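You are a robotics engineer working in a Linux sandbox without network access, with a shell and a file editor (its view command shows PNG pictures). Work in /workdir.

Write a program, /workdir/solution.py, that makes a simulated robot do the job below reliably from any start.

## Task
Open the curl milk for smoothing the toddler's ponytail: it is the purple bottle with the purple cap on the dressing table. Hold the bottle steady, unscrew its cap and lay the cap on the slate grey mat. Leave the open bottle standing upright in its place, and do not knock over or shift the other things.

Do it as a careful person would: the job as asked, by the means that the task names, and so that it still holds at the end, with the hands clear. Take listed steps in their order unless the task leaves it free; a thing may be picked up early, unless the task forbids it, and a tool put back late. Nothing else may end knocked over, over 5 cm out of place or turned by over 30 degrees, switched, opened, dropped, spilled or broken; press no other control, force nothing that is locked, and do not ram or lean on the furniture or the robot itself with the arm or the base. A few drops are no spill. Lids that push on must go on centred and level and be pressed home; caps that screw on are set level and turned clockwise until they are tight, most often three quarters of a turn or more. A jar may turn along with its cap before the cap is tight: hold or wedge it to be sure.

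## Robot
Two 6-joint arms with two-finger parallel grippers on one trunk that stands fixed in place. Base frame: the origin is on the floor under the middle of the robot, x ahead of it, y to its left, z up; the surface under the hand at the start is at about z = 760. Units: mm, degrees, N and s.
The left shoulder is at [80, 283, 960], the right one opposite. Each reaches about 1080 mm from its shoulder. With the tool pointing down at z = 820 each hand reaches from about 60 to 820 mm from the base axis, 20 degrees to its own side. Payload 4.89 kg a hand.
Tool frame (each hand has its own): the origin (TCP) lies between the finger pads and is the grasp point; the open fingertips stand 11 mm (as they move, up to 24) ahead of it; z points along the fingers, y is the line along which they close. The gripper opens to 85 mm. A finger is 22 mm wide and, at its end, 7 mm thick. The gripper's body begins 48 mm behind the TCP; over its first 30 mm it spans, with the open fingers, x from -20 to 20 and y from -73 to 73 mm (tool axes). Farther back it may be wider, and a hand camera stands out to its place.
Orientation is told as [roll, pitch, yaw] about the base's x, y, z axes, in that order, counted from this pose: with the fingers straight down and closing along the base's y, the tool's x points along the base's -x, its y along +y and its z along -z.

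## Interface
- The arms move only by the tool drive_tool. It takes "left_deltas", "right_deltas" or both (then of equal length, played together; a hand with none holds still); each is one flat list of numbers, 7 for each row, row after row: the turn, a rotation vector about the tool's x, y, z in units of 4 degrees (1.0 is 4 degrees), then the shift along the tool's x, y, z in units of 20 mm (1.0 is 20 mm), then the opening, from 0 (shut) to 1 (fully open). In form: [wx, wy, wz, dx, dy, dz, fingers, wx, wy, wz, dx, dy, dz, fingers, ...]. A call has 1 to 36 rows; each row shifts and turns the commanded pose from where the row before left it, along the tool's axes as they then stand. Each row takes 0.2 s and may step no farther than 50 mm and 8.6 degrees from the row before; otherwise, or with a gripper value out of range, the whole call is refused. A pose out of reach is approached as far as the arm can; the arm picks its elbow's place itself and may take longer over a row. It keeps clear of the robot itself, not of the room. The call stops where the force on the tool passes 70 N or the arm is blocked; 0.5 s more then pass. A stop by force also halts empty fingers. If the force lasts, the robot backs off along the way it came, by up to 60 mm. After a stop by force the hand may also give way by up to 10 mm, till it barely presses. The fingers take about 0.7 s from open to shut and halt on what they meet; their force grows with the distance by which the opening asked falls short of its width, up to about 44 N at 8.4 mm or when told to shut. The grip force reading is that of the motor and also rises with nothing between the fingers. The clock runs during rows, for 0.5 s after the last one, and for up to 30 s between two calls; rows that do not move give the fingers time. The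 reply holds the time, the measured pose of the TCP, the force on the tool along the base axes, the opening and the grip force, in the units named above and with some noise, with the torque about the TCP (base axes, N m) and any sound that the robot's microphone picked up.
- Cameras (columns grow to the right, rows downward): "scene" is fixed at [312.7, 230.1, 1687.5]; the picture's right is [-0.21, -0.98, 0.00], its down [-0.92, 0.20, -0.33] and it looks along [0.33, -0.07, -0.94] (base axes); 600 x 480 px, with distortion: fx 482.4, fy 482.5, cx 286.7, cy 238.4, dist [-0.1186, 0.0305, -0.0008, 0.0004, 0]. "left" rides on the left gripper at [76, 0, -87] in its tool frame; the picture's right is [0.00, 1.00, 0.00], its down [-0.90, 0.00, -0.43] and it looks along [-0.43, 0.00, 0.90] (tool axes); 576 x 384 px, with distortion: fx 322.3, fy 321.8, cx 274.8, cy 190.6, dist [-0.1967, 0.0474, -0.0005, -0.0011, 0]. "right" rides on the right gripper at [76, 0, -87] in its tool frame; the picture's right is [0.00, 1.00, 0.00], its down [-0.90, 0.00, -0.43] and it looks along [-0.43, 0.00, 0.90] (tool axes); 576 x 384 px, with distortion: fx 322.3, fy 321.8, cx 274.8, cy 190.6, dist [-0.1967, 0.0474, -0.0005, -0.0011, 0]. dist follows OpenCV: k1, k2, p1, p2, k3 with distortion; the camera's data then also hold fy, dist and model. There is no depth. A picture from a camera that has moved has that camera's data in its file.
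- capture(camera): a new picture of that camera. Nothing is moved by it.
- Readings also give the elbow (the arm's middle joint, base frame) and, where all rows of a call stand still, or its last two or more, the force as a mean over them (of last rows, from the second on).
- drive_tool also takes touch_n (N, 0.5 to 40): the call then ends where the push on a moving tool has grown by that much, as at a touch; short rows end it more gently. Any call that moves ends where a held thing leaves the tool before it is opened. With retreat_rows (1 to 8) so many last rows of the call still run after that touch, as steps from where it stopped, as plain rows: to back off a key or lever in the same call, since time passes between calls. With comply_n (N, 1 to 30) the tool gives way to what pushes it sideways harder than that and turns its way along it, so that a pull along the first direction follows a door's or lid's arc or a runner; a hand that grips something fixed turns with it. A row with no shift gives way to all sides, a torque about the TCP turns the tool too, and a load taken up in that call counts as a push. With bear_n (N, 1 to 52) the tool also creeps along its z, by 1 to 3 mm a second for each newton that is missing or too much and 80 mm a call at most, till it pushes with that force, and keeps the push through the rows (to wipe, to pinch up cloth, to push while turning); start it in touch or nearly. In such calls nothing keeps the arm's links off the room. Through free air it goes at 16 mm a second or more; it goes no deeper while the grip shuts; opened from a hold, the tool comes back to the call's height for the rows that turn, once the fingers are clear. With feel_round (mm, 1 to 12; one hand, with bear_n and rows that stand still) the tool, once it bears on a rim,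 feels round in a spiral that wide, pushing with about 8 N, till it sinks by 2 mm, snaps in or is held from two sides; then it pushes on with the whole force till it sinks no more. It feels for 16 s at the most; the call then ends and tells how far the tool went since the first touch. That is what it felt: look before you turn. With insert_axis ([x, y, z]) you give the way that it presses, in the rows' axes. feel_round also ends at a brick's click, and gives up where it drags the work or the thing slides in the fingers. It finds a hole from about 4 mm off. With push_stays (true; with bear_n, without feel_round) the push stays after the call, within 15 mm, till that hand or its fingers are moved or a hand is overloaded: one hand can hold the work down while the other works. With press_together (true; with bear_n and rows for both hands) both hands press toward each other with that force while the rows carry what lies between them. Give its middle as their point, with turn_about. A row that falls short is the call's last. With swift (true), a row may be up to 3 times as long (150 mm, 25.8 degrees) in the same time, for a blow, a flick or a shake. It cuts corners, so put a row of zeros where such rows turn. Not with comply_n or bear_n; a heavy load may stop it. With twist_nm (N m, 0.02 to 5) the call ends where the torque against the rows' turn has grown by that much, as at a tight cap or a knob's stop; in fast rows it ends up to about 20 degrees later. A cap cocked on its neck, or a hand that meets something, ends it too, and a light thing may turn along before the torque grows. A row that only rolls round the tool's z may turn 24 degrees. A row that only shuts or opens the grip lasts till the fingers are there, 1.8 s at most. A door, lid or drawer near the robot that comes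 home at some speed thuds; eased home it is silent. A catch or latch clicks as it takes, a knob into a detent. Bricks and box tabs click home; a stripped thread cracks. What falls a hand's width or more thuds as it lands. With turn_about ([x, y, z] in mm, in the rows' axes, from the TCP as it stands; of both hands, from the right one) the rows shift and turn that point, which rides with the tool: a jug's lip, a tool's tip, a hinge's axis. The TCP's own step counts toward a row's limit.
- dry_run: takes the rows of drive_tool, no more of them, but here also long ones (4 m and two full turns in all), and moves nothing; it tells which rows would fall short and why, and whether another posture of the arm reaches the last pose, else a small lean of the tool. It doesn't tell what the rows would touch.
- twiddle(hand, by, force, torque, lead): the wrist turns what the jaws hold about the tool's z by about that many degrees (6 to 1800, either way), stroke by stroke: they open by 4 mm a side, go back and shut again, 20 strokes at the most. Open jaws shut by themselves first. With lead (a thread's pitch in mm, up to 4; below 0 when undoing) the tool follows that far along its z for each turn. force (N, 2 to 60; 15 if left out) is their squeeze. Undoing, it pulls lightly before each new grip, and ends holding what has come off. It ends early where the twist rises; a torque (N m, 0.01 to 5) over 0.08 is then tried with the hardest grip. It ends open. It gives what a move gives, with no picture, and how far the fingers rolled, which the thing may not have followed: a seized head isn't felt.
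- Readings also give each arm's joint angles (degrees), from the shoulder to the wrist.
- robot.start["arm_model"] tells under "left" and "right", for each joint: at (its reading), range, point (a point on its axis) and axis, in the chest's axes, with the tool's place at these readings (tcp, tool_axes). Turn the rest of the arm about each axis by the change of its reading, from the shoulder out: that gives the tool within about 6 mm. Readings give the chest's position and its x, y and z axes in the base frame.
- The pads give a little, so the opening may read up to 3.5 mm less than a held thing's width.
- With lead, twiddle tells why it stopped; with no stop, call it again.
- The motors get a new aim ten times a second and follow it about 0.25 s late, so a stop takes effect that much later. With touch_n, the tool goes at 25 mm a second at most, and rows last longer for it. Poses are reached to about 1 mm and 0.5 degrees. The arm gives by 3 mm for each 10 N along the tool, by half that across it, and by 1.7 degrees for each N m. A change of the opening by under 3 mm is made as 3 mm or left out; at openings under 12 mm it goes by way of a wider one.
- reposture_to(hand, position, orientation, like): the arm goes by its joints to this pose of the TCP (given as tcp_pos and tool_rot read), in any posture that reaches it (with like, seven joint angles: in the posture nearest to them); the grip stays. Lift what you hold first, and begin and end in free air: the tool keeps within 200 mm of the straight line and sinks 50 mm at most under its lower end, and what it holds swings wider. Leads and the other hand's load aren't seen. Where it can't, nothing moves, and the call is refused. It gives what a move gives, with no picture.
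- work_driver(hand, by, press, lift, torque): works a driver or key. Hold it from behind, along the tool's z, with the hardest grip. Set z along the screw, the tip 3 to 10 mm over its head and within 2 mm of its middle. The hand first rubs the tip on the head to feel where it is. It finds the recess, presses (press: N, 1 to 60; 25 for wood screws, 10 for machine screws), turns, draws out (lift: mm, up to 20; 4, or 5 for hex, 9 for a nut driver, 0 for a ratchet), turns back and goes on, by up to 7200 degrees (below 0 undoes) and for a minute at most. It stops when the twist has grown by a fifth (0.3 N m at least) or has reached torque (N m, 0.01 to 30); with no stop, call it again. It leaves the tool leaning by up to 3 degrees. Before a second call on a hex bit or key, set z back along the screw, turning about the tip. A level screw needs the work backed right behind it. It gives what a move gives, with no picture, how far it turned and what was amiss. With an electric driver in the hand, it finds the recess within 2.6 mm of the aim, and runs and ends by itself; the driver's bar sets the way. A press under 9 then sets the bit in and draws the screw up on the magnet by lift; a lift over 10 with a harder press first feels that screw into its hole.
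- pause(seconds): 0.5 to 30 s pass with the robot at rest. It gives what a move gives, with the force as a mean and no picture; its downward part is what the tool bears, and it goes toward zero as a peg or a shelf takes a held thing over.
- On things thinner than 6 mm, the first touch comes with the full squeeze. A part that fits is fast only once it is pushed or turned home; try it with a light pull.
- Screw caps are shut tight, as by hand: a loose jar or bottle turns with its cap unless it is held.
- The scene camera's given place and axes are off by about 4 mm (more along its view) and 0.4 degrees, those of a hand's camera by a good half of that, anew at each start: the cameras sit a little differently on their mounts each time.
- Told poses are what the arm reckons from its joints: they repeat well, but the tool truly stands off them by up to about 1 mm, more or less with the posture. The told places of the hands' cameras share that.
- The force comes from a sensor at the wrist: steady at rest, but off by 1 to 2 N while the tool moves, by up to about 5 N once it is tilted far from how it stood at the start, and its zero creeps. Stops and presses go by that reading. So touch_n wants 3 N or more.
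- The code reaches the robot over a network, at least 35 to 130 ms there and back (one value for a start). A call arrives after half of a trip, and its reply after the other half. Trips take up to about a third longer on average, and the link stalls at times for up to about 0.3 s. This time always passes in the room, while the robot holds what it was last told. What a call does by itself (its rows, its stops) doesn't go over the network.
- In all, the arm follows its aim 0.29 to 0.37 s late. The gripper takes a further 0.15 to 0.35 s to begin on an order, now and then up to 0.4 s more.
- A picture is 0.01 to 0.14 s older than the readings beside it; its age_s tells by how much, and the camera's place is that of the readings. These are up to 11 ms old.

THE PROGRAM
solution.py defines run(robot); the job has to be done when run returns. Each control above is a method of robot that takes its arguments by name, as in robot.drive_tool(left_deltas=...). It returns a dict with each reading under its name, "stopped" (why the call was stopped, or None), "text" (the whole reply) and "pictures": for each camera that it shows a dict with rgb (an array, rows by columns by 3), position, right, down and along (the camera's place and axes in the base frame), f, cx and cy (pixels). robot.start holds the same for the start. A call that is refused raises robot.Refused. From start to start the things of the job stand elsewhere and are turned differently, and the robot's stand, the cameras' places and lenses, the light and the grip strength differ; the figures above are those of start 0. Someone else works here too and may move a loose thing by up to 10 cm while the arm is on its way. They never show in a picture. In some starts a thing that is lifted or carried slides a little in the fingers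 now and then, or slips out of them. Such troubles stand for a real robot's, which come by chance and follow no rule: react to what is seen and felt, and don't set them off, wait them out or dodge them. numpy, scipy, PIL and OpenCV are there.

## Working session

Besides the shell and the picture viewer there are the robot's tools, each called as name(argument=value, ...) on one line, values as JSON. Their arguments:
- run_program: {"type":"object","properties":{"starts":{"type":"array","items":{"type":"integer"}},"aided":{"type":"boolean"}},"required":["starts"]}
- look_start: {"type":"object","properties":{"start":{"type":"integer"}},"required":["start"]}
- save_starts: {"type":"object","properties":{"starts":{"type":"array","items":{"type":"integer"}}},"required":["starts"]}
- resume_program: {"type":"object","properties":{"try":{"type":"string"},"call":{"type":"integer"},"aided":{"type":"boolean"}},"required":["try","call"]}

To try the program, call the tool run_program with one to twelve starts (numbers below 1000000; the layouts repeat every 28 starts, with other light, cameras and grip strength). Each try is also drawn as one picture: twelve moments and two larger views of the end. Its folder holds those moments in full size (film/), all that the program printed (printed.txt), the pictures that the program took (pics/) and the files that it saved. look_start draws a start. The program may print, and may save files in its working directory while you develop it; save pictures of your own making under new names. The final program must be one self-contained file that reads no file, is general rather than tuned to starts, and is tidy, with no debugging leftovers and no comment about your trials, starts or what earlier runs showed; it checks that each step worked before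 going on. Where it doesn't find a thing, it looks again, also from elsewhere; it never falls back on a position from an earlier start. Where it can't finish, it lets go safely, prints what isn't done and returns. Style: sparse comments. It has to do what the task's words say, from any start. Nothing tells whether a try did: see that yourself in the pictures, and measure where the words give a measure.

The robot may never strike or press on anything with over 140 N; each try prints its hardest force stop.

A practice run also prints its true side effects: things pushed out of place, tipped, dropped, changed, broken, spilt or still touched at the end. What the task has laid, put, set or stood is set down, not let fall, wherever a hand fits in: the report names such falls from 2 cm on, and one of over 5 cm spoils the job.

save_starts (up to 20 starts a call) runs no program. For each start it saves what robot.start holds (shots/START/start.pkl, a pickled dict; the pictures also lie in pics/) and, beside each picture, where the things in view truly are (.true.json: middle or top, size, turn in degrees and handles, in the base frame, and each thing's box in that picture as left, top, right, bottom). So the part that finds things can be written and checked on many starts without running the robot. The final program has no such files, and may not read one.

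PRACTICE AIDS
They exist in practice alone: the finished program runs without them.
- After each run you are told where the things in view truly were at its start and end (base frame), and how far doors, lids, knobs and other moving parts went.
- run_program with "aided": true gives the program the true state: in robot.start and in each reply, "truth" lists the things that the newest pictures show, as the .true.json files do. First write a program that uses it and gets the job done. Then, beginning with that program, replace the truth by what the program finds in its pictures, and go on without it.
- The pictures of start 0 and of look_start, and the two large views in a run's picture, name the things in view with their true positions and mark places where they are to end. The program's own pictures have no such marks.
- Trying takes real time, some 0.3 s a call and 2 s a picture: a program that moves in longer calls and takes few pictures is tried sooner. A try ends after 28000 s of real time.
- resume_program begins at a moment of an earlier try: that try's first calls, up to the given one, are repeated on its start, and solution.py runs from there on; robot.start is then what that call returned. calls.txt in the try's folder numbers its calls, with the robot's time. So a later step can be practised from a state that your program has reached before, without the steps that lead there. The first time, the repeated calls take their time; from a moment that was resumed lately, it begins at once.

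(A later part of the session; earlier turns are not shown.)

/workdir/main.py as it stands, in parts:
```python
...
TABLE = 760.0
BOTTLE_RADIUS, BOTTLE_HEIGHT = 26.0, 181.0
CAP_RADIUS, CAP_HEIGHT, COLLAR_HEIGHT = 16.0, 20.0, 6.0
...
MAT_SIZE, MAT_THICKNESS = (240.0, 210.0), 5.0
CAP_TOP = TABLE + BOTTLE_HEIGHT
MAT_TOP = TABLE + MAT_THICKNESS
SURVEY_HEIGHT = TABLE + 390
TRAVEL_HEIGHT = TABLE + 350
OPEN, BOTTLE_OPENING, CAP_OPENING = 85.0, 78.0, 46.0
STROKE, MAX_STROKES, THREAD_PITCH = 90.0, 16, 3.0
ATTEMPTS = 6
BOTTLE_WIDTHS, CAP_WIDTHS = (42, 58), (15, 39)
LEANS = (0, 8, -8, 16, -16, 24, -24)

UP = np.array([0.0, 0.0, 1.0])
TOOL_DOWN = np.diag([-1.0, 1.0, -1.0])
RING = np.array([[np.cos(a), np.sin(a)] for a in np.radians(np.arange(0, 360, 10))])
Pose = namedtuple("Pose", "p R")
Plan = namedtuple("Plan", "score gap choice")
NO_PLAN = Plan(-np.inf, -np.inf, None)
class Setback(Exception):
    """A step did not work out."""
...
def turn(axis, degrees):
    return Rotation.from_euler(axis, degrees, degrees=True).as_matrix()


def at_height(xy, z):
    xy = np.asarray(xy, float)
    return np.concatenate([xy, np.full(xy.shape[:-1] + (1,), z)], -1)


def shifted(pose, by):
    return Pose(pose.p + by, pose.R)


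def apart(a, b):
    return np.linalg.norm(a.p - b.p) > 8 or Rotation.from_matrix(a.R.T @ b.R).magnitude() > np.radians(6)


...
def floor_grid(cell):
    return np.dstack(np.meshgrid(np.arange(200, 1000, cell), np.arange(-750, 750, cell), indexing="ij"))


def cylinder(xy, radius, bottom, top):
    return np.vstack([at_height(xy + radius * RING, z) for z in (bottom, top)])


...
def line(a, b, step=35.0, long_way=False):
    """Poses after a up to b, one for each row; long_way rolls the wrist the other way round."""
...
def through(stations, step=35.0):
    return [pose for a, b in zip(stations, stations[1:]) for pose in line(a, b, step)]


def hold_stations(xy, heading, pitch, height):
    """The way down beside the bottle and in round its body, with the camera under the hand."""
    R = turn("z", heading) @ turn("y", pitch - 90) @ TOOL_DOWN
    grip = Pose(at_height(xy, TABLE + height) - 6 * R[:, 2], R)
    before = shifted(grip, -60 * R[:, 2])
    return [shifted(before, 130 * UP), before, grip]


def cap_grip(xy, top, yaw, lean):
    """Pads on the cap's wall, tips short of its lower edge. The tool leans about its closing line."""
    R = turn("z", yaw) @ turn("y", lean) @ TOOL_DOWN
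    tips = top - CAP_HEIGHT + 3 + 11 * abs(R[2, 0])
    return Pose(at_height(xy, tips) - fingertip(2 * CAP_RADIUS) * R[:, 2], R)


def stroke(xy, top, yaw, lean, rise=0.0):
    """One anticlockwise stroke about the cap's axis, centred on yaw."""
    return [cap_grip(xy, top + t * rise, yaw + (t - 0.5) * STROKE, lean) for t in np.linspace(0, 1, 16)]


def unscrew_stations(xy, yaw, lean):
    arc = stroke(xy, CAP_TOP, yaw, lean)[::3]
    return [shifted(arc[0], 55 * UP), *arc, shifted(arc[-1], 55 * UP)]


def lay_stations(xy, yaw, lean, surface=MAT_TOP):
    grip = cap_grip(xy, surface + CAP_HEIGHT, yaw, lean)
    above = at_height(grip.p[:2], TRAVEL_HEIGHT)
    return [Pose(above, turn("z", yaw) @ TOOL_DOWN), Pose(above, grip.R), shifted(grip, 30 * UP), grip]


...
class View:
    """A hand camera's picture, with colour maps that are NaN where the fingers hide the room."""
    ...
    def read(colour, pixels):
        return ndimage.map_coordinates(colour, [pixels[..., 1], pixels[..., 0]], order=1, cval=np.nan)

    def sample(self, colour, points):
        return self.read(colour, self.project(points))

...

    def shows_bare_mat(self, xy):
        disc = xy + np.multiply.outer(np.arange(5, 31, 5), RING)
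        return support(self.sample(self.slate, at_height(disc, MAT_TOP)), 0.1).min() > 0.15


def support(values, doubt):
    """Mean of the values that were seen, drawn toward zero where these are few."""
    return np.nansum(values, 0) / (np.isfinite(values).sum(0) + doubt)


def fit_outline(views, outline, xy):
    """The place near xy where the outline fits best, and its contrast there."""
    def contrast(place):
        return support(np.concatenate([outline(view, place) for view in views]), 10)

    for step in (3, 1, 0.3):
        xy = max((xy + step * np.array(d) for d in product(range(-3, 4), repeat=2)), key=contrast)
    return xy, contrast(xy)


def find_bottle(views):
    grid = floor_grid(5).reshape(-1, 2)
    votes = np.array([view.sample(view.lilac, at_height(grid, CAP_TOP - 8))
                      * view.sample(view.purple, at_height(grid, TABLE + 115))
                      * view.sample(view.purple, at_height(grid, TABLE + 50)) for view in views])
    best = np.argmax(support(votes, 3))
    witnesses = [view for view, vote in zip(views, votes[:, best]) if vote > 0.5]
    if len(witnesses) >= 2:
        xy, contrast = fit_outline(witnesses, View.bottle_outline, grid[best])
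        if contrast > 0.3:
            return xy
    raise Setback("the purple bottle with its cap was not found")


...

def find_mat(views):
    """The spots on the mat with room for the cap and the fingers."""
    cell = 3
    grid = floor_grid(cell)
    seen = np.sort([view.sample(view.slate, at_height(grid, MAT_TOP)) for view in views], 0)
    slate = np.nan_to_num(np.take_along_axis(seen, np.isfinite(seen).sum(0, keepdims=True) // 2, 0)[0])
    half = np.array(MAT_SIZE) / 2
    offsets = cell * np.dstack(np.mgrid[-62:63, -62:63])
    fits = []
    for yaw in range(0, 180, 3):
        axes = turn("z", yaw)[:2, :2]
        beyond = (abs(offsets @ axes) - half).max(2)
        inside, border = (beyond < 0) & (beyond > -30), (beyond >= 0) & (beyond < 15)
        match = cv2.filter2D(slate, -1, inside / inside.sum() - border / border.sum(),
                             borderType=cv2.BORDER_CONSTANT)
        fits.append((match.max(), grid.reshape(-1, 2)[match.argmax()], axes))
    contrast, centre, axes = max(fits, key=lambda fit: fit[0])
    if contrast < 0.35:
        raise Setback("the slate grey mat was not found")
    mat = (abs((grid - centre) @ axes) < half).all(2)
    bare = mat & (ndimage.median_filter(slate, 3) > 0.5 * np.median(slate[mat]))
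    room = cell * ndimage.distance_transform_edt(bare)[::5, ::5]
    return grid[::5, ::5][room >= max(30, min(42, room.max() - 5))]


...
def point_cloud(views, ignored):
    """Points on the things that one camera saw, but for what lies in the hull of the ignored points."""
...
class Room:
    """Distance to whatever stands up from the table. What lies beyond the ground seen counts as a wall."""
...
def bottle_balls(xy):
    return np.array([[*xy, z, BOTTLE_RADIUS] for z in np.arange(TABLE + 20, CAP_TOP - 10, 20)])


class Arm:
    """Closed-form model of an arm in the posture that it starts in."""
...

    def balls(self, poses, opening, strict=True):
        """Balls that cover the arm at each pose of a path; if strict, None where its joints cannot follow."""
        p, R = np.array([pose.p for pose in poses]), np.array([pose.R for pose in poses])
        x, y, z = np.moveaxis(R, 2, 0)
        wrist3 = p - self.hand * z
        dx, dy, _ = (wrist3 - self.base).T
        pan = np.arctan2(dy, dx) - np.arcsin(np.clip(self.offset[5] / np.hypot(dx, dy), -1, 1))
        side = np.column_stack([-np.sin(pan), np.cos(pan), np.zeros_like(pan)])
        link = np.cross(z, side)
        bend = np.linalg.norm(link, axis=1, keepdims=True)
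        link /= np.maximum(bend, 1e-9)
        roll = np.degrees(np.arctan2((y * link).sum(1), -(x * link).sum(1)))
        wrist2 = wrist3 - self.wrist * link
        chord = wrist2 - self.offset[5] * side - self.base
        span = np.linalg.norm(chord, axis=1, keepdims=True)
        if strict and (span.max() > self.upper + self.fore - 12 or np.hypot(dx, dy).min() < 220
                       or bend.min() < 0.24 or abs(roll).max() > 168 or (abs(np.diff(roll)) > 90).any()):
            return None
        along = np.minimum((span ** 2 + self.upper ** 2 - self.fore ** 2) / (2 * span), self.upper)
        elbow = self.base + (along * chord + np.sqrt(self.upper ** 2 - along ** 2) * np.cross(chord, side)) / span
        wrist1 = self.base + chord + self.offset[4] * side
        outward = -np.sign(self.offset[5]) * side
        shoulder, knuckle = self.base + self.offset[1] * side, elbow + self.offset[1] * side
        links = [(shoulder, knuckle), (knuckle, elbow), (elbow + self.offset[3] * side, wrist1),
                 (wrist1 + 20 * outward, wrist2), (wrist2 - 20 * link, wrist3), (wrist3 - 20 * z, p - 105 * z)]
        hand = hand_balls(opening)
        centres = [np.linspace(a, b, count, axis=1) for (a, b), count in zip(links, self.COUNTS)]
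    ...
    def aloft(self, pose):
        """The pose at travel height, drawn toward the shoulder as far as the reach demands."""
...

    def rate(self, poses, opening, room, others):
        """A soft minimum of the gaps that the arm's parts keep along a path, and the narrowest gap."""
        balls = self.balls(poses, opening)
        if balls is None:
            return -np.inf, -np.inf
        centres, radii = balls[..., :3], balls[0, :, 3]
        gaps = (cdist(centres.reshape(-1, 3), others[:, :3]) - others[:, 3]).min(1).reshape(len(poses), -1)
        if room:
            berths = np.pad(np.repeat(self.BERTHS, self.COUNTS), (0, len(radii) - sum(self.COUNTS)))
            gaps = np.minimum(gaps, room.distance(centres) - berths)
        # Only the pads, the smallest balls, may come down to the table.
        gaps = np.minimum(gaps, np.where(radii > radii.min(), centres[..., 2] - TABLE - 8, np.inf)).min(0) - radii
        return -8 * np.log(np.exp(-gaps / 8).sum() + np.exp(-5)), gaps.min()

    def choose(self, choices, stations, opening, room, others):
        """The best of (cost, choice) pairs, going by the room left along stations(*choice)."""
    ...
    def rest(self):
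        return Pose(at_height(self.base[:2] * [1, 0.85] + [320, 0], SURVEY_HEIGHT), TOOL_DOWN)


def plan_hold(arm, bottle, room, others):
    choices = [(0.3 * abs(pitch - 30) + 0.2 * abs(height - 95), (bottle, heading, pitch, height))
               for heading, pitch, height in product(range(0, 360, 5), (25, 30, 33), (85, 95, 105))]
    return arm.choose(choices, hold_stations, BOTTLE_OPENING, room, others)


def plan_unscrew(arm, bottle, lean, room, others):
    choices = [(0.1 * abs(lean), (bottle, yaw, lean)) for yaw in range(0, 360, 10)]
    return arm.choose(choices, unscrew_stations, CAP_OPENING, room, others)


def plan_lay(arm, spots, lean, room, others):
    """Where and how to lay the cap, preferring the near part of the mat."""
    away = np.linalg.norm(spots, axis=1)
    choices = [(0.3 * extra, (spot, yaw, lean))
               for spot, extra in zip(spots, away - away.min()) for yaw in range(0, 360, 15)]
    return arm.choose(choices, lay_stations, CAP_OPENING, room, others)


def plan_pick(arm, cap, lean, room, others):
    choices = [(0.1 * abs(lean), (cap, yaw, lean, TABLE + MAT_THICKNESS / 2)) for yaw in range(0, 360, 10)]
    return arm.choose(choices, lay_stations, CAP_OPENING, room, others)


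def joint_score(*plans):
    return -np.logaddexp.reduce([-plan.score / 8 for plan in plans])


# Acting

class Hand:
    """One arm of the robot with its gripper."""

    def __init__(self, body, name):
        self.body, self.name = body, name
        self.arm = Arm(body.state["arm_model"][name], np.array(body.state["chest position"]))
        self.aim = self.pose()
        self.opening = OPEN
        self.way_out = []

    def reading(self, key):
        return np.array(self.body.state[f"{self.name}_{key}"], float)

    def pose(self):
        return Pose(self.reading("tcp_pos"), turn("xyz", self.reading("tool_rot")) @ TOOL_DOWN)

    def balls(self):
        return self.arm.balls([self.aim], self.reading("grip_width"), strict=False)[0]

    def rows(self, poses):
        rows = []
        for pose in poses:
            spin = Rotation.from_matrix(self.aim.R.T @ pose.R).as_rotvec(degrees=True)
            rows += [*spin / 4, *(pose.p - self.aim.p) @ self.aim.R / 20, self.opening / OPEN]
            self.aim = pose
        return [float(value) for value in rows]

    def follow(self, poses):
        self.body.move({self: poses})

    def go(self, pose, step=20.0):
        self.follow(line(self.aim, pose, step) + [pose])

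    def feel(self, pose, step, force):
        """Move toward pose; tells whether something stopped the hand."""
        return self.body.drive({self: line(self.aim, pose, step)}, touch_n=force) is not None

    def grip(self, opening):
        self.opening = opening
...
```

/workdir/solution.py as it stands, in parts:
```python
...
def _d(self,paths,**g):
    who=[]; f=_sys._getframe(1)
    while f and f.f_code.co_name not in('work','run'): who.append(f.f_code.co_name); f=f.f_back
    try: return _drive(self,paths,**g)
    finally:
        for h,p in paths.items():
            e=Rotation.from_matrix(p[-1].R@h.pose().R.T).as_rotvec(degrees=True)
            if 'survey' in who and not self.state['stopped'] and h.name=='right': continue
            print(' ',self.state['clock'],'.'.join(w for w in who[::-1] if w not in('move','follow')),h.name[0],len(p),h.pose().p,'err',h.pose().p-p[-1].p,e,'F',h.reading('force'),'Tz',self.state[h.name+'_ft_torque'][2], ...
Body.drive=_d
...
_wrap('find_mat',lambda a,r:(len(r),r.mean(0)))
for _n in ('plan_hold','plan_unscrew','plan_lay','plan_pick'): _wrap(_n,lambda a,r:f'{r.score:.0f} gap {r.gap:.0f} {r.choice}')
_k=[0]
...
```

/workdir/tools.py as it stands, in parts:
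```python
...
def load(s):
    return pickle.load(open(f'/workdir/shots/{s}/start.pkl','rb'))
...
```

```bash
cd /workdir && python - <<'E'
from tools import load
print(load(0)['arm_model']['left']['range'])
s=open('main.py').read()
def rep(a,b):
    global s
    assert s.count(a)==1,(s.count(a),a)
    s=s.replace(a,b)
rep('''OPEN, BOTTLE_OPENING, CAP_OPENING = 85.0, 78.0, 46.0
STROKE, MAX_STROKES, THREAD_PITCH = 90.0, 16, 3.0
ATTEMPTS = 6
BOTTLE_WIDTHS, CAP_WIDTHS = (42, 58), (15, 39)
LEANS = (0, 8, -8, 16, -16, 24, -24)
''','''SURVEY_SHIFTS = (0, -25, 20, -45, 10, -12)
OPEN, BOTTLE_OPENING, PICK_OPENING, CAP_OPENING = 85.0, 78.0, 56.0, 46.0
BOTTLE_WIDTHS, CAP_WIDTHS, LOOSE_CAP_WIDTHS = (42, 58), (27, 38), (15, 40)
STROKE, MAX_STROKES, THREAD_PITCH, CAP_LIFT = 90.0, 16, 3.0, 55.0
LEANS = (0, 8, -8, 16, -16, 24, -24)
''')
rep('''    return [shifted(arc[0], 55 * UP), *arc, shifted(arc[-1], 55 * UP)]''','''    return [shifted(arc[0], CAP_LIFT * UP), *arc, shifted(arc[-1], CAP_LIFT * UP)]''')
rep('''    def shows_bare_mat(self, xy):
        disc = xy + np.multiply.outer(np.arange(5, 31, 5), RING)
        return support(self.sample(self.slate, at_height(disc, MAT_TOP)), 0.1).min() > 0.15
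''','''    def bare_mat(self, xy):
        """How slate grey the least grey direction round xy is."""
        disc = xy + np.multiply.outer(np.arange(18, 31, 4), RING)
        return support(self.sample(self.slate, at_height(disc, MAT_TOP)), 0.1).min()
''')
a=s.index('def find_bottle(views):'); b=s.index('def find_mat(views):')
s=s[:a]+'''def elect(views, places, votes, outline, what):
    """The place with most votes, refined by fitting the outline in the views that voted for it."""
    best = np.argmax(support(votes, 3))
    witnesses = [view for view, vote in zip(views, votes) if vote[best] > 0.5]
    if len(witnesses) >= 2:
        xy, contrast = fit_outline(witnesses, outline, places[best])
        if contrast > 0.22:
            return xy
    raise Setback(f"{what} was not found")


def find_bottle(views):
    places = floor_grid(5).reshape(-1, 2)
    votes = [view.sample(view.lilac, at_height(places, CAP_TOP - 8))
             * view.sample(view.purple, at_height(places, TABLE + 115))
             * view.sample(view.purple, at_height(places, TABLE + 50)) for view in views]
    return elect(views, places, votes, View.bottle_outline, "the purple bottle with the purple cap")


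def find_loose_cap(views, bottle):
    places = floor_grid(4).reshape(-1, 2)
    places = places[np.linalg.norm(places - bottle, axis=1) > BOTTLE_RADIUS + CAP_HEIGHT / 2]
    patch = at_height(places + 6 * RING[::9, None], TABLE + 13)
    votes = [view.sample(view.lilac, patch).mean(0) for view in views]
    return elect(views, places, votes, View.loose_cap_outline, "the loose cap")


def is_capped(views, bottle):
    mouth = at_height(bottle + 5 * RING[::9], CAP_TOP - 4)
    return support(np.concatenate([view.sample(view.lilac, mouth) for view in views]), 3) > 0.35


'''+s[b:]
rep('''    def balls(self, poses, opening, strict=True):
        """Balls that cover the arm at each pose of a path; if strict, None where its joints cannot follow."""
''','''    def balls(self, poses, opening, spare=1.0):
        """Balls that cover the arm at each pose of a path, or None if its joints have too little to spare."""
''')
rep('''        if strict and (span.max() > self.upper + self.fore - 12 or np.hypot(dx, dy).min() < 220
                       or bend.min() < 0.24 or abs(roll).max() > 168 or (abs(np.diff(roll)) > 90).any()):
            return None
''','''        slack = min((self.upper + self.fore - span.max()) / 12, (np.hypot(dx, dy).min() - 180) / 40,
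                    (bend.min() - 0.14) / 0.1, (180 - abs(np.unwrap(roll, period=360)).max()) / 12)
        if slack < spare:
            return None
''')
rep('''    def rate(self, poses, opening, room, others):''','''    def rate(self, poses, opening, room, others, spare=1.0):''')
rep('''        balls = self.balls(poses, opening)
''','''        balls = self.balls(poses, opening, spare)
''')
rep('''    choices = [(0.1 * abs(lean), (cap, yaw, lean, TABLE + MAT_THICKNESS / 2)) for yaw in range(0, 360, 10)]
    return arm.choose(choices, lay_stations, CAP_OPENING, room, others)''','''    choices = [(0.1 * abs(lean), (cap, yaw, lean, TABLE)) for yaw in range(0, 360, 10)]
    return arm.choose(choices, lay_stations, PICK_OPENING, room, others)''')
a=s.index('# Acting')
s=s[:a]+'''# Acting

class Hand:
    """One arm of the robot with its gripper."""

    def __init__(self, body, name):
        self.body, self.name = body, name
        self.arm = Arm(body.state["arm_model"][name], np.array(body.state["chest position"]))
        self.aim = self.pose()
        self.opening = OPEN
        self.way_out = None

    def reading(self, key):
        return np.array(self.body.state[f"{self.name}_{key}"], float)

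    def pose(self):
        return Pose(self.reading("tcp_pos"), turn("xyz", self.reading("tool_rot")) @ TOOL_DOWN)

    def balls(self):
        return self.arm.balls([self.aim], self.reading("grip_width"), spare=-np.inf)[0]

    def rows(self, poses):
        rows = []
        for a, b in zip([self.aim] + poses, poses):
            spin = Rotation.from_matrix(a.R.T @ b.R).as_rotvec(degrees=True)
            rows += [*spin / 4, *(b.p - a.p) @ a.R / 20, self.opening / OPEN]
        return [float(value) for value in rows]

    def follow(self, poses):
        self.body.move({self: poses})

    def go(self, pose, step=20.0):
        self.follow(line(self.aim, pose, step))

    def feel(self, pose, step, force):
        """Move toward pose; tells whether something stopped the hand."""
        return self.body.drive({self: line(self.aim, pose, step)}, touch_n=force) is not None

    def approach(self, pose, what):
        if self.feel(pose, 5, 6):
            raise Setback(f"the {self.name} hand was stopped on its way to {what}")

    def grip(self, opening):
        self.opening = opening
        self.follow([self.aim] * 3)

    def holds(self, widths):
        return self.opening == 0 and widths[0] < self.reading("grip_width") < widths[1]

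    def confirm(self, widths, what):
        if not self.holds(widths):
            raise Setback(f"{what} is not in the {self.name} hand")

    def off_centre(self, push):
        """How far a gripped thing stands off the middle of the jaws, judged by its push on them."""
        closing = self.aim.R[:, 1]
        return closing[:2] * np.clip(0.3 * push @ closing, -2, 2)

    def back_out(self):
        """Let go of what is not carried and leave it the way that the hand came."""
        if self.way_out is not None:
            if self.opening == 0:
                width = self.reading("grip_width")
                for opening in (width + 7, 1.55 * width + 2):
                    self.grip(min(opening, OPEN))
            self.go(Pose(self.way_out, self.aim.R), 8)
            self.way_out = None

    def look(self):
        return View(self.body.robot.capture(camera=self.name)["pictures"][self.name], self.reading("grip_width"))


class Body:
    """Both hands, and the moves that have to mind the room and each other."""

    def __init__(self, robot):
        self.robot, self.state = robot, robot.start
        self.hands = [Hand(self, "left"), Hand(self, "right")]

    def other(self, hand):
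        return self.hands[1 - self.hands.index(hand)]

    def drive(self, paths, **guard):
        """Play a path for each hand given; returns why it was stopped, if it was."""
        length = max(map(len, paths.values())) + 1
        paths = {hand: path + path[-1:] * (length - len(path)) for hand, path in paths.items()}
        for first in range(0, length, 36):
            parts = {hand: path[first:first + 36] for hand, path in paths.items()}
            deltas = {f"{hand.name}_deltas": hand.rows(part) for hand, part in parts.items()}
            self.state = self.robot.drive_tool(**deltas, **guard)
            for hand in self.hands:
                hand.aim = hand.pose()
            if self.state["stopped"]:
                return self.state["stopped"]
            for hand, part in parts.items():
                if apart(hand.aim, part[-1]):
                    raise Setback(f"the {hand.name} arm fell short of its aim")
                # A gripping hand yields under load, so its reading is no base for the next move.
                if hand.opening == 0:
                    hand.aim = part[-1]
        return None

    def move(self, paths):
        stopped = self.drive(paths)
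        if stopped:
            raise Setback(f"a move was {stopped}")

    def travel(self, hand, goal, room=None, step=30.0):
        """Up, across and down to goal, turning on whichever part of the way leaves most room."""
        a, b = hand.arm.aloft(hand.aim), hand.arm.aloft(goal)
        others, width = self.other(hand).balls(), hand.reading("grip_width")
        best = NO_PLAN
        for long_way, shares in product((False, True), ((0, 1), (0.5, 0.5), (0, 0), (1, 1))):
            begin, end = (Pose(a.p + share * (b.p - a.p), R) for share, R in zip(shares, (a.R, b.R)))
            path = through([hand.aim, a, begin], step) + line(begin, end, step, long_way)
            path += through([end, b, goal], step)
            score, gap = hand.arm.rate(path, width, room, others, spare=0.2)
            if gap > -10 and score - 0.2 * len(path) > best.score:
                best = Plan(score - 0.2 * len(path), gap, path)
        if not best.choice:
            raise Setback(f"the {hand.name} hand has no clear way")
        hand.follow(best.choice)

    def withdraw(self):
        """Clear both hands, first the one that comes from above. Returns the hand that carries the cap, if any."""
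        carrier = None
        for hand in sorted(self.hands, key=lambda hand: hand.aim.R[2, 2]):
            hand.back_out()
            self.travel(hand, hand.arm.rest())
            if hand.holds(LOOSE_CAP_WIDTHS):
                carrier = hand
            elif hand.opening < OPEN:
                hand.grip(OPEN)
        return carrier

    def survey(self, shift):
        """Pictures from a grid of places over the table, a list for each hand."""
        views = [[], []]
        for row, x in enumerate(np.arange(380, 741, 90) + shift):
            for lane in (2, 1, 0) if row % 2 else (0, 1, 2):
                paths = {}
                for hand, side, out in zip(self.hands, (1, -1), (lane, 2 - lane)):
                    goal = Pose(at_height([x, side * (100 + 105 * out)], SURVEY_HEIGHT),
                                turn("x", side * 6 * out) @ TOOL_DOWN)
                    paths[hand] = line(hand.aim, goal)
                self.move(paths)
                for hand, taken in zip(self.hands, views):
                    taken.append(hand.look())
        self.move({hand: line(hand.aim, hand.arm.rest()) for hand in self.hands})
        return views


class Job:
    """The steps of the task. After a setback, work() takes up from the state that things are in."""

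    def __init__(self, robot):
        self.body = Body(robot)
        self.room = self.bottle = self.spots = None
        self.least_contrast = 0.2
        self.lean = 0
        self.unscrewed = self.cap_laid = False

    def work(self, shift):
        carrier = self.body.withdraw()
        left, right = self.body.survey(shift)
        self.spots = find_mat(left + right)
        if carrier:
            self.map_room(left, right, self.bottle, BOTTLE_RADIUS, CAP_TOP)
            self.lay_cap(carrier)
        elif self.unscrewed and not is_capped(left + right, self.bottle):
            cap = find_loose_cap(left + right, self.bottle)
            self.map_room(left, right, cap, CAP_RADIUS, MAT_TOP + 2 * CAP_RADIUS)
            self.lay_cap(self.pick_up(cap))
        else:
            self.bottle = find_bottle(left + right)
            self.map_room(left, right, self.bottle, BOTTLE_RADIUS, CAP_TOP)
            holder, turner, hold, unscrew = self.share_work()
            self.hold_bottle(holder, *hold.choice[1:])
            self.unscrew(turner, *unscrew.choice[1:])
            self.lay_cap(turner)
            self.release_bottle(holder)
        self.body.withdraw()

    def map_room(self, left, right, xy, radius, top):
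        """Map everything but the thing that is to be gripped."""
        ignored = cylinder(xy, radius + 15, TABLE, top)
        self.room = Room(np.vstack([point_cloud(left, ignored), point_cloud(right, ignored)]),
                         [hand.arm.base for hand in self.body.hands])

    def in_the_way(self, hand):
        return np.vstack([self.body.other(hand).balls(), bottle_balls(self.bottle)])

    def share_work(self):
        """Which hand holds the bottle and how, such that the other can unscrew the cap and lay it down."""
        options = []
        for holder, turner in (self.body.hands, self.body.hands[::-1]):
            hold = plan_hold(holder.arm, self.bottle, self.room, turner.balls())
            if not hold.choice:
                continue
            holding = holder.arm.balls(hold_stations(*hold.choice)[-1:], 2 * BOTTLE_RADIUS)[0]
            with_bottle = np.vstack([holding, bottle_balls(self.bottle)])
            for lean in LEANS:
                unscrew = plan_unscrew(turner.arm, self.bottle, lean, self.room, holding)
                lay = plan_lay(turner.arm, self.spots, lean, self.room, with_bottle) if unscrew.choice else NO_PLAN
                if lay.choice:
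                    options.append((joint_score(hold, unscrew, lay), holder, turner, hold, unscrew))
        if not options:
            raise Setback("there is no clear way to work on the bottle")
        return max(options, key=lambda option: option[0])[1:]

    def sight(self, hand, outline, expected, what, within=np.inf):
        xy, contrast = fit_outline([hand.look()], outline, expected)
        if contrast < self.least_contrast or np.linalg.norm(xy - expected) > within:
            # Glare can spoil a close look, so each fresh survey is trusted over it a little more.
            self.least_contrast *= 0.7
            raise Setback(f"{what} is not where it was expected")
        return xy

    def hold_bottle(self, hand, *approach):
        above, before, _ = hold_stations(self.bottle, *approach)
        self.body.travel(hand, above, self.room)
        for pose in line(above, before, 50):
            self.sight(hand, View.body_outline, self.bottle, "the bottle")
            hand.approach(pose, "the bottle")
        self.bottle = self.sight(hand, View.body_outline, self.bottle, "the bottle", 12)
        _, before, grip = hold_stations(self.bottle, *approach)
        hand.way_out = before.p
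        for pose in line(before, grip, 35):
            hand.approach(pose, "the bottle")
            self.sight(hand, View.body_outline, self.bottle, "the bottle", 10)
        hand.grip(2 * BOTTLE_RADIUS + 8)
        hand.grip(0)
        hand.confirm(BOTTLE_WIDTHS, "the bottle")

    def unscrew(self, hand, yaw, lean):
        self.lean = lean
        self.body.travel(hand, unscrew_stations(self.bottle, yaw, lean)[0], self.room)
        hand.grip(CAP_OPENING)
        seen = self.sight(hand, View.cap_outline, self.bottle, "the cap")
        axis, top = self.bottle + np.clip((seen - self.bottle) / 3, -2, 2), CAP_TOP
        above, around = unscrew_stations(axis, yaw, lean)[:2]
        hand.go(above)
        hand.way_out = above.p
        hand.approach(around, "the cap")
        for count in range(MAX_STROKES):
            free = hand.reading("force")
            hand.grip(0)
            hand.confirm(CAP_WIDTHS, "the cap")
            self.body.other(hand).confirm(BOTTLE_WIDTHS, "the bottle")
            axis = axis + hand.off_centre(hand.reading("force") - free)
            rise = min(THREAD_PITCH * STROKE / 360, CAP_TOP + THREAD_PITCH - top)
            hand.follow(stroke(axis, top, yaw, lean, rise))
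            top += rise
            loaded = hand.reading("force")
            if self.lift_cap(hand, max(4, count)):
                return
            axis = axis + hand.off_centre(loaded - hand.reading("force"))
            hand.follow(stroke(axis, top, yaw, lean)[::-1])
        raise Setback("the cap does not come off")

    def lift_cap(self, hand, pull):
        """Take the cap off if a light pull does it; else open the fingers round it again."""
        seated = hand.aim
        if hand.feel(shifted(seated, 14 * UP), 1, pull) and hand.holds(CAP_WIDTHS):
            hand.go(Pose(at_height(hand.aim.p[:2], seated.p[2]), hand.aim.R), 3)
            hand.grip(CAP_OPENING)
            return False
        self.unscrewed, hand.way_out = True, None
        hand.go(shifted(seated, CAP_LIFT * UP), 8)
        hand.confirm(LOOSE_CAP_WIDTHS, "the cap")
        return True

    def pick_up(self, cap):
        """Take up a cap that lies loose, with whichever hand has more room; returns that hand."""
        options = []
        for hand, lean in product(self.body.hands, LEANS):
            pick = plan_pick(hand.arm, cap, lean, self.room, self.in_the_way(hand))
            lay = plan_lay(hand.arm, self.spots, lean, self.room, self.in_the_way(hand)) if pick.choice else NO_PLAN
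            if lay.choice:
                options.append((joint_score(pick, lay), hand, lean, pick))
        if not options:
            raise Setback("the loose cap is out of reach")
        _, hand, self.lean, pick = max(options, key=lambda option: option[0])
        hand.grip(PICK_OPENING)
        near = lay_stations(*pick.choice)[2]
        self.body.travel(hand, shifted(near, 150 * UP), self.room)
        hand.approach(shifted(near, 40 * UP), "the loose cap")
        cap = self.sight(hand, View.loose_cap_outline, cap, "the loose cap")
        near, grip = lay_stations(cap, *pick.choice[1:])[2:]
        hand.approach(near, "the loose cap")
        hand.way_out = near.p
        hand.feel(grip, 2, 4)
        hand.go(shifted(hand.aim, 2 * UP))
        hand.grip(0)
        hand.confirm(LOOSE_CAP_WIDTHS, "the cap")
        hand.way_out = None
        hand.go(near, 8)
        return hand

    def set_down(self, hand, grip):
        """Lower the carried cap from just above until it bears, and let go."""
        near = hand.aim
        touched = hand.feel(shifted(grip, -12 * UP), 1.5, 4.5)
        hand.confirm(LOOSE_CAP_WIDTHS, "the cap")
        if not touched or hand.aim.p[2] > grip.p[2] + 16:
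            raise Setback("the cap could not be set down")
        hand.way_out = near.p
        hand.back_out()

    def lay_cap(self, hand):
        lay = plan_lay(hand.arm, self.spots, self.lean, self.room, self.in_the_way(hand))
        if not lay.choice:
            raise Setback("there is no clear way down to the mat")
        spot = lay.choice[0]
        lookout, above, near, grip = lay_stations(*lay.choice)
        self.body.travel(hand, lookout, self.room, 20)
        hand.confirm(LOOSE_CAP_WIDTHS, "the cap")
        if hand.look().bare_mat(spot) < self.least_contrast:
            self.least_contrast *= 0.5
            raise Setback("the chosen spot is no longer bare mat")
        hand.go(above)
        hand.approach(near, "the mat")
        self.set_down(hand, grip)
        hand.follow(through([near, above, lookout], 25))
        self.sight(hand, View.loose_cap_outline, spot, "the cap", 16)
        self.cap_laid = True

    def release_bottle(self, hand):
        hand.back_out()
        _, contrast = fit_outline([hand.look()], View.body_outline, self.bottle)
        if contrast < self.least_contrast:
            print("Not done: the open bottle is not seen standing in its place.")

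    def give_up(self):
        """Clear both hands; a cap that is still being carried is rested on the bottle again."""
        hand = self.body.withdraw()
        if hand:
            plan = plan_unscrew(hand.arm, self.bottle, self.lean, self.room, self.body.other(hand).balls())
            if not plan.choice:
                raise Setback("there is no clear way back to the bottle")
            grip = cap_grip(self.bottle, CAP_TOP + THREAD_PITCH, *plan.choice[1:])
            self.body.travel(hand, shifted(grip, 35 * UP), self.room, 20)
            self.set_down(hand, grip)
            self.body.withdraw()


def run(robot):
    job = Job(robot)
    for shift in SURVEY_SHIFTS:
        try:
            job.work(shift)
            return
        except (Setback, robot.Refused) as trouble:
            print(f"Setback: {trouble}.")
        if job.cap_laid:
            break
    try:
        job.give_up()
    except (Setback, robot.Refused) as trouble:
        print(f"Not done: the hands are not clear, as {trouble}.")
    if not job.cap_laid:
        print("Not done: the cap is not on the mat." if job.unscrewed else "Not done: the bottle is not open.")
'''
open('main.py','w').write(s)
E
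cat > debug.py <<'E'


import sys as _sys, pickle as _pk
np.set_printoptions(suppress=True,precision=1,linewidth=200)
def _log(*a):
    with open('log.txt','a') as f: print(*a,file=f)
_drive=Body.drive
def _d(self,paths,**g):
    who=[]; f=_sys._getframe(1)
    while f and f.f_code.co_name not in('work','run'): who.append(f.f_code.co_name); f=f.f_back
    try: return _drive(self,paths,**g)
    finally:
        for h,p in paths.items():
            e=Rotation.from_matrix(p[-1].R@h.pose().R.T).as_rotvec(degrees=True)
            if 'survey' in who and not self.state['stopped'] and h.name=='right': continue
            _log(' ',self.state['clock'],'.'.join(w for w in who[::-1] if w not in('move','follow')),h.name[0],len(p),h.pose().p,'err',h.pose().p-p[-1].p,e,'F',h.reading('force'),'w',h.reading('grip_width'),h.reading('grip_force'),(self.state['stopped'] or '').replace('the force on the tool changed by as much as was asked','TOUCH').split('; the commanded')[0], [l for l in self.state['text'].split('\n') if not l.startswith(('left_','right_','chest','clock','stopped')) and 'joints allow' not in l] or '')
Body.drive=_d
def _wrap(name,fmt):
    f=globals()[name]
    def g(*a,**k):
        r=f(*a,**k); _log('*',name,fmt(a,r)); return r
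    globals()[name]=g
_wrap('fit_outline',lambda a,r:f'{a[1].__name__} {len(a[0])} {a[2]} {r[0]} d={np.linalg.norm(a[2]-r[0]):.1f} c={r[1]:.2f}')
_wrap('find_mat',lambda a,r:(len(r),r.mean(0)))
_wrap('is_capped',lambda a,r:r)
for _n in ('plan_hold','plan_unscrew','plan_lay','plan_pick'): _wrap(_n,lambda a,r:f'{r.score:.0f} gap {r.gap:.0f} {r.choice}')
_sw=Job.share_work
def _s(self):
    r=_sw(self); _log('* CHOSEN',r[0].name,f'hold {r[2].gap:.0f} {r[2].choice[1:]} unscrew {r[3].gap:.0f} {r[3].choice[1:]}'); return r
Job.share_work=_s
_bm=View.bare_mat
def _b(self,xy):
    r=_bm(self,xy); _log(f'* bare {r:.2f}'); return r
View.bare_mat=_b
def _si(self,*a): _log('SETBACK',*a); Exception.__init__(self,*a)
Setback.__init__=_si
_k=[0]; _ri=Room.__init__; _mr=Job.map_room
def _r(self,P,sh): self.P=P.astype(np.float32); _ri(self,P,sh)
def _m(self,*a):
    _mr(self,*a); _pk.dump((self.room.P,self.spots,self.bottle),open(f'room{_k[0]}.pkl','wb')); _k[0]+=1
Room.__init__=_r; Job.map_room=_m
E
cat > fake.py <<'E'
import numpy as np, copy
from scipy.spatial.transform import Rotation
from tools import load
import main as M
class Fake:
    class Refused(Exception): pass
    def __init__(s,k):
        s.start=load(k); s.s={k:v for k,v in s.start.items() if k!='pictures'}; s.n=0
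    def drive_tool(s,**kw):
        for h in('left','right'):
            if h+'_deltas' not in kw: continue
            p=np.array(s.s[h+'_tcp_pos'],float); R=M.turn('xyz',s.s[h+'_tool_rot'])@M.TOOL_DOWN
            rows=np.reshape(kw[h+'_deltas'],(-1,7)); assert len(rows)<=36
            for r in rows:
                assert np.linalg.norm(r[:3])*4<8.6 and np.linalg.norm(r[3:6])*20<50
                p=p+R@r[3:6]*20; R=R@Rotation.from_rotvec(r[:3]*4,degrees=True).as_matrix(); s.n+=1
            s.s[h+'_tcp_pos']=p; s.s[h+'_tool_rot']=Rotation.from_matrix(R@M.TOOL_DOWN).as_euler('xyz',degrees=True); s.s[h+'_grip_width']=r[6]*85
        s.s['stopped']=None
        return dict(s.s)
if __name__=='__main__':
    for k in range(40):
        out=[]
        for rev in (0,1):
            f=Fake(k); b=M.Body(f)
            try:
                for h in b.hands[::1-2*rev]: b.travel(h,h.arm.rest())
                out.append(f.n)
            except M.Setback as e: out.append(e)
        print(k,np.round(f.start['left_tcp_pos']),np.round(f.start['right_tcp_pos']),out)
E
python fake.py
```

```text
[[-170.0, 170.0], [-95.0, 112.0], [0.0, 0.0], [2.0, 164.0], [-66.0, 273.0], [-170.0, 170.0], [-175.0, 175.0]]
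0 [ 659.  372. 1077.] [ 462. -104. 1168.] [29, 29]
1 [ 469.  306. 1113.] [ 554.  -87. 1091.] [24, 24]
2 [ 529.  183. 1069.] [ 541. -378. 1102.] [23, 23]
3 [ 552.   97. 1098.] [ 605. -332. 1100.] [28, 28]
4 [ 510.  233. 1104.] [ 543. -139. 1156.] [26, 26]
5 [ 472.   53. 1131.] [ 606. -342. 1106.] [28, 28]
6 [ 545.  131. 1097.] [ 526. -322. 1108.] [24, 24]
7 [ 522.  375. 1162.] [ 548. -120. 1104.] [24, 24]
8 [ 638.  425. 1080.] [ 458. -123. 1176.] [28, 28]
9 [ 570.  261. 1105.] [ 598. -196. 1092.] [26, 26]
10 [ 619.  315. 1154.] [ 529. -186. 1128.] [26, 26]
11 [ 574.  161. 1077.] [ 542. -356. 1122.] [25, 25]
12 [ 620.  493. 1156.] [ 549. -116. 1076.] [29, 29]
13 [ 617.  227. 1116.] [ 477. -295. 1130.] [22, 22]
14 [ 465.   92. 1153.] [ 476. -364. 1124.] [22, 22]
15 [ 639.  354. 1119.] [ 462. -109. 1168.] [28, 28]
16 [ 533.  174. 1107.] [ 513. -225. 1125.] [26, 26]
17 [ 545.  132. 1112.] [ 600. -270. 1127.] [26, 26]
18 [ 556.  376. 1086.] [ 551. -102. 1077.] [29, 29]
19 [ 466.   88. 1178.] [ 549. -388. 1142.] [24, 24]
20 [ 570.  399. 1091.] [ 462. -109. 1174.] [26, 26]
21 [ 552.   94. 1078.] [ 541. -329. 1080.] [28, 28]
22 [ 597.  182. 1099.] [ 615. -400. 1072.] [29, 29]
23 [ 468.   72. 1157.] [ 595. -359. 1140.] [26, 26]
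24 [ 550.  107. 1121.] [ 480. -291. 1142.] [24, 24]
25 [ 534.  169. 1169.] [ 535. -308. 1080.] [25, 25]
26 [ 554.   84. 1108.] [ 620. -373. 1092.] [30, 30]
27 [ 466.   86. 1166.] [ 490. -272. 1080.] [25, 25]
28 [ 469.  307. 1170.] [ 544. -136. 1080.] [22, 22]
29 [ 490.  272. 1122.] [ 556.  -72. 1070.] [27, 27]
30 [ 544.  136. 1106.] [ 574. -301. 1117.] [26, 26]
31 [ 539.  155. 1124.] [ 499. -256. 1143.] [24, 24]
32 [ 572.  408. 1072.] [ 536. -164. 1152.] [27, 27]
33 [ 554.   86. 1092.] [ 523. -316. 1123.] [26, 26]
34 [ 537.  161. 1084.] [ 576. -283. 1160.] [26, 26]
35 [ 543.  381. 1107.] [ 470.  -57. 1156.] [26, 26]
36 [ 587.  278. 1126.] [ 535. -166. 1084.] [26, 26]
37 [ 574.  364. 1134.] [ 520. -208. 1075.] [25, 25]
38 [ 585.  358. 1121.] [ 550. -112. 1115.] [26, 26]
39 [ 574.  189. 1101.] [ 528. -310. 1157.] [24, 24]
```

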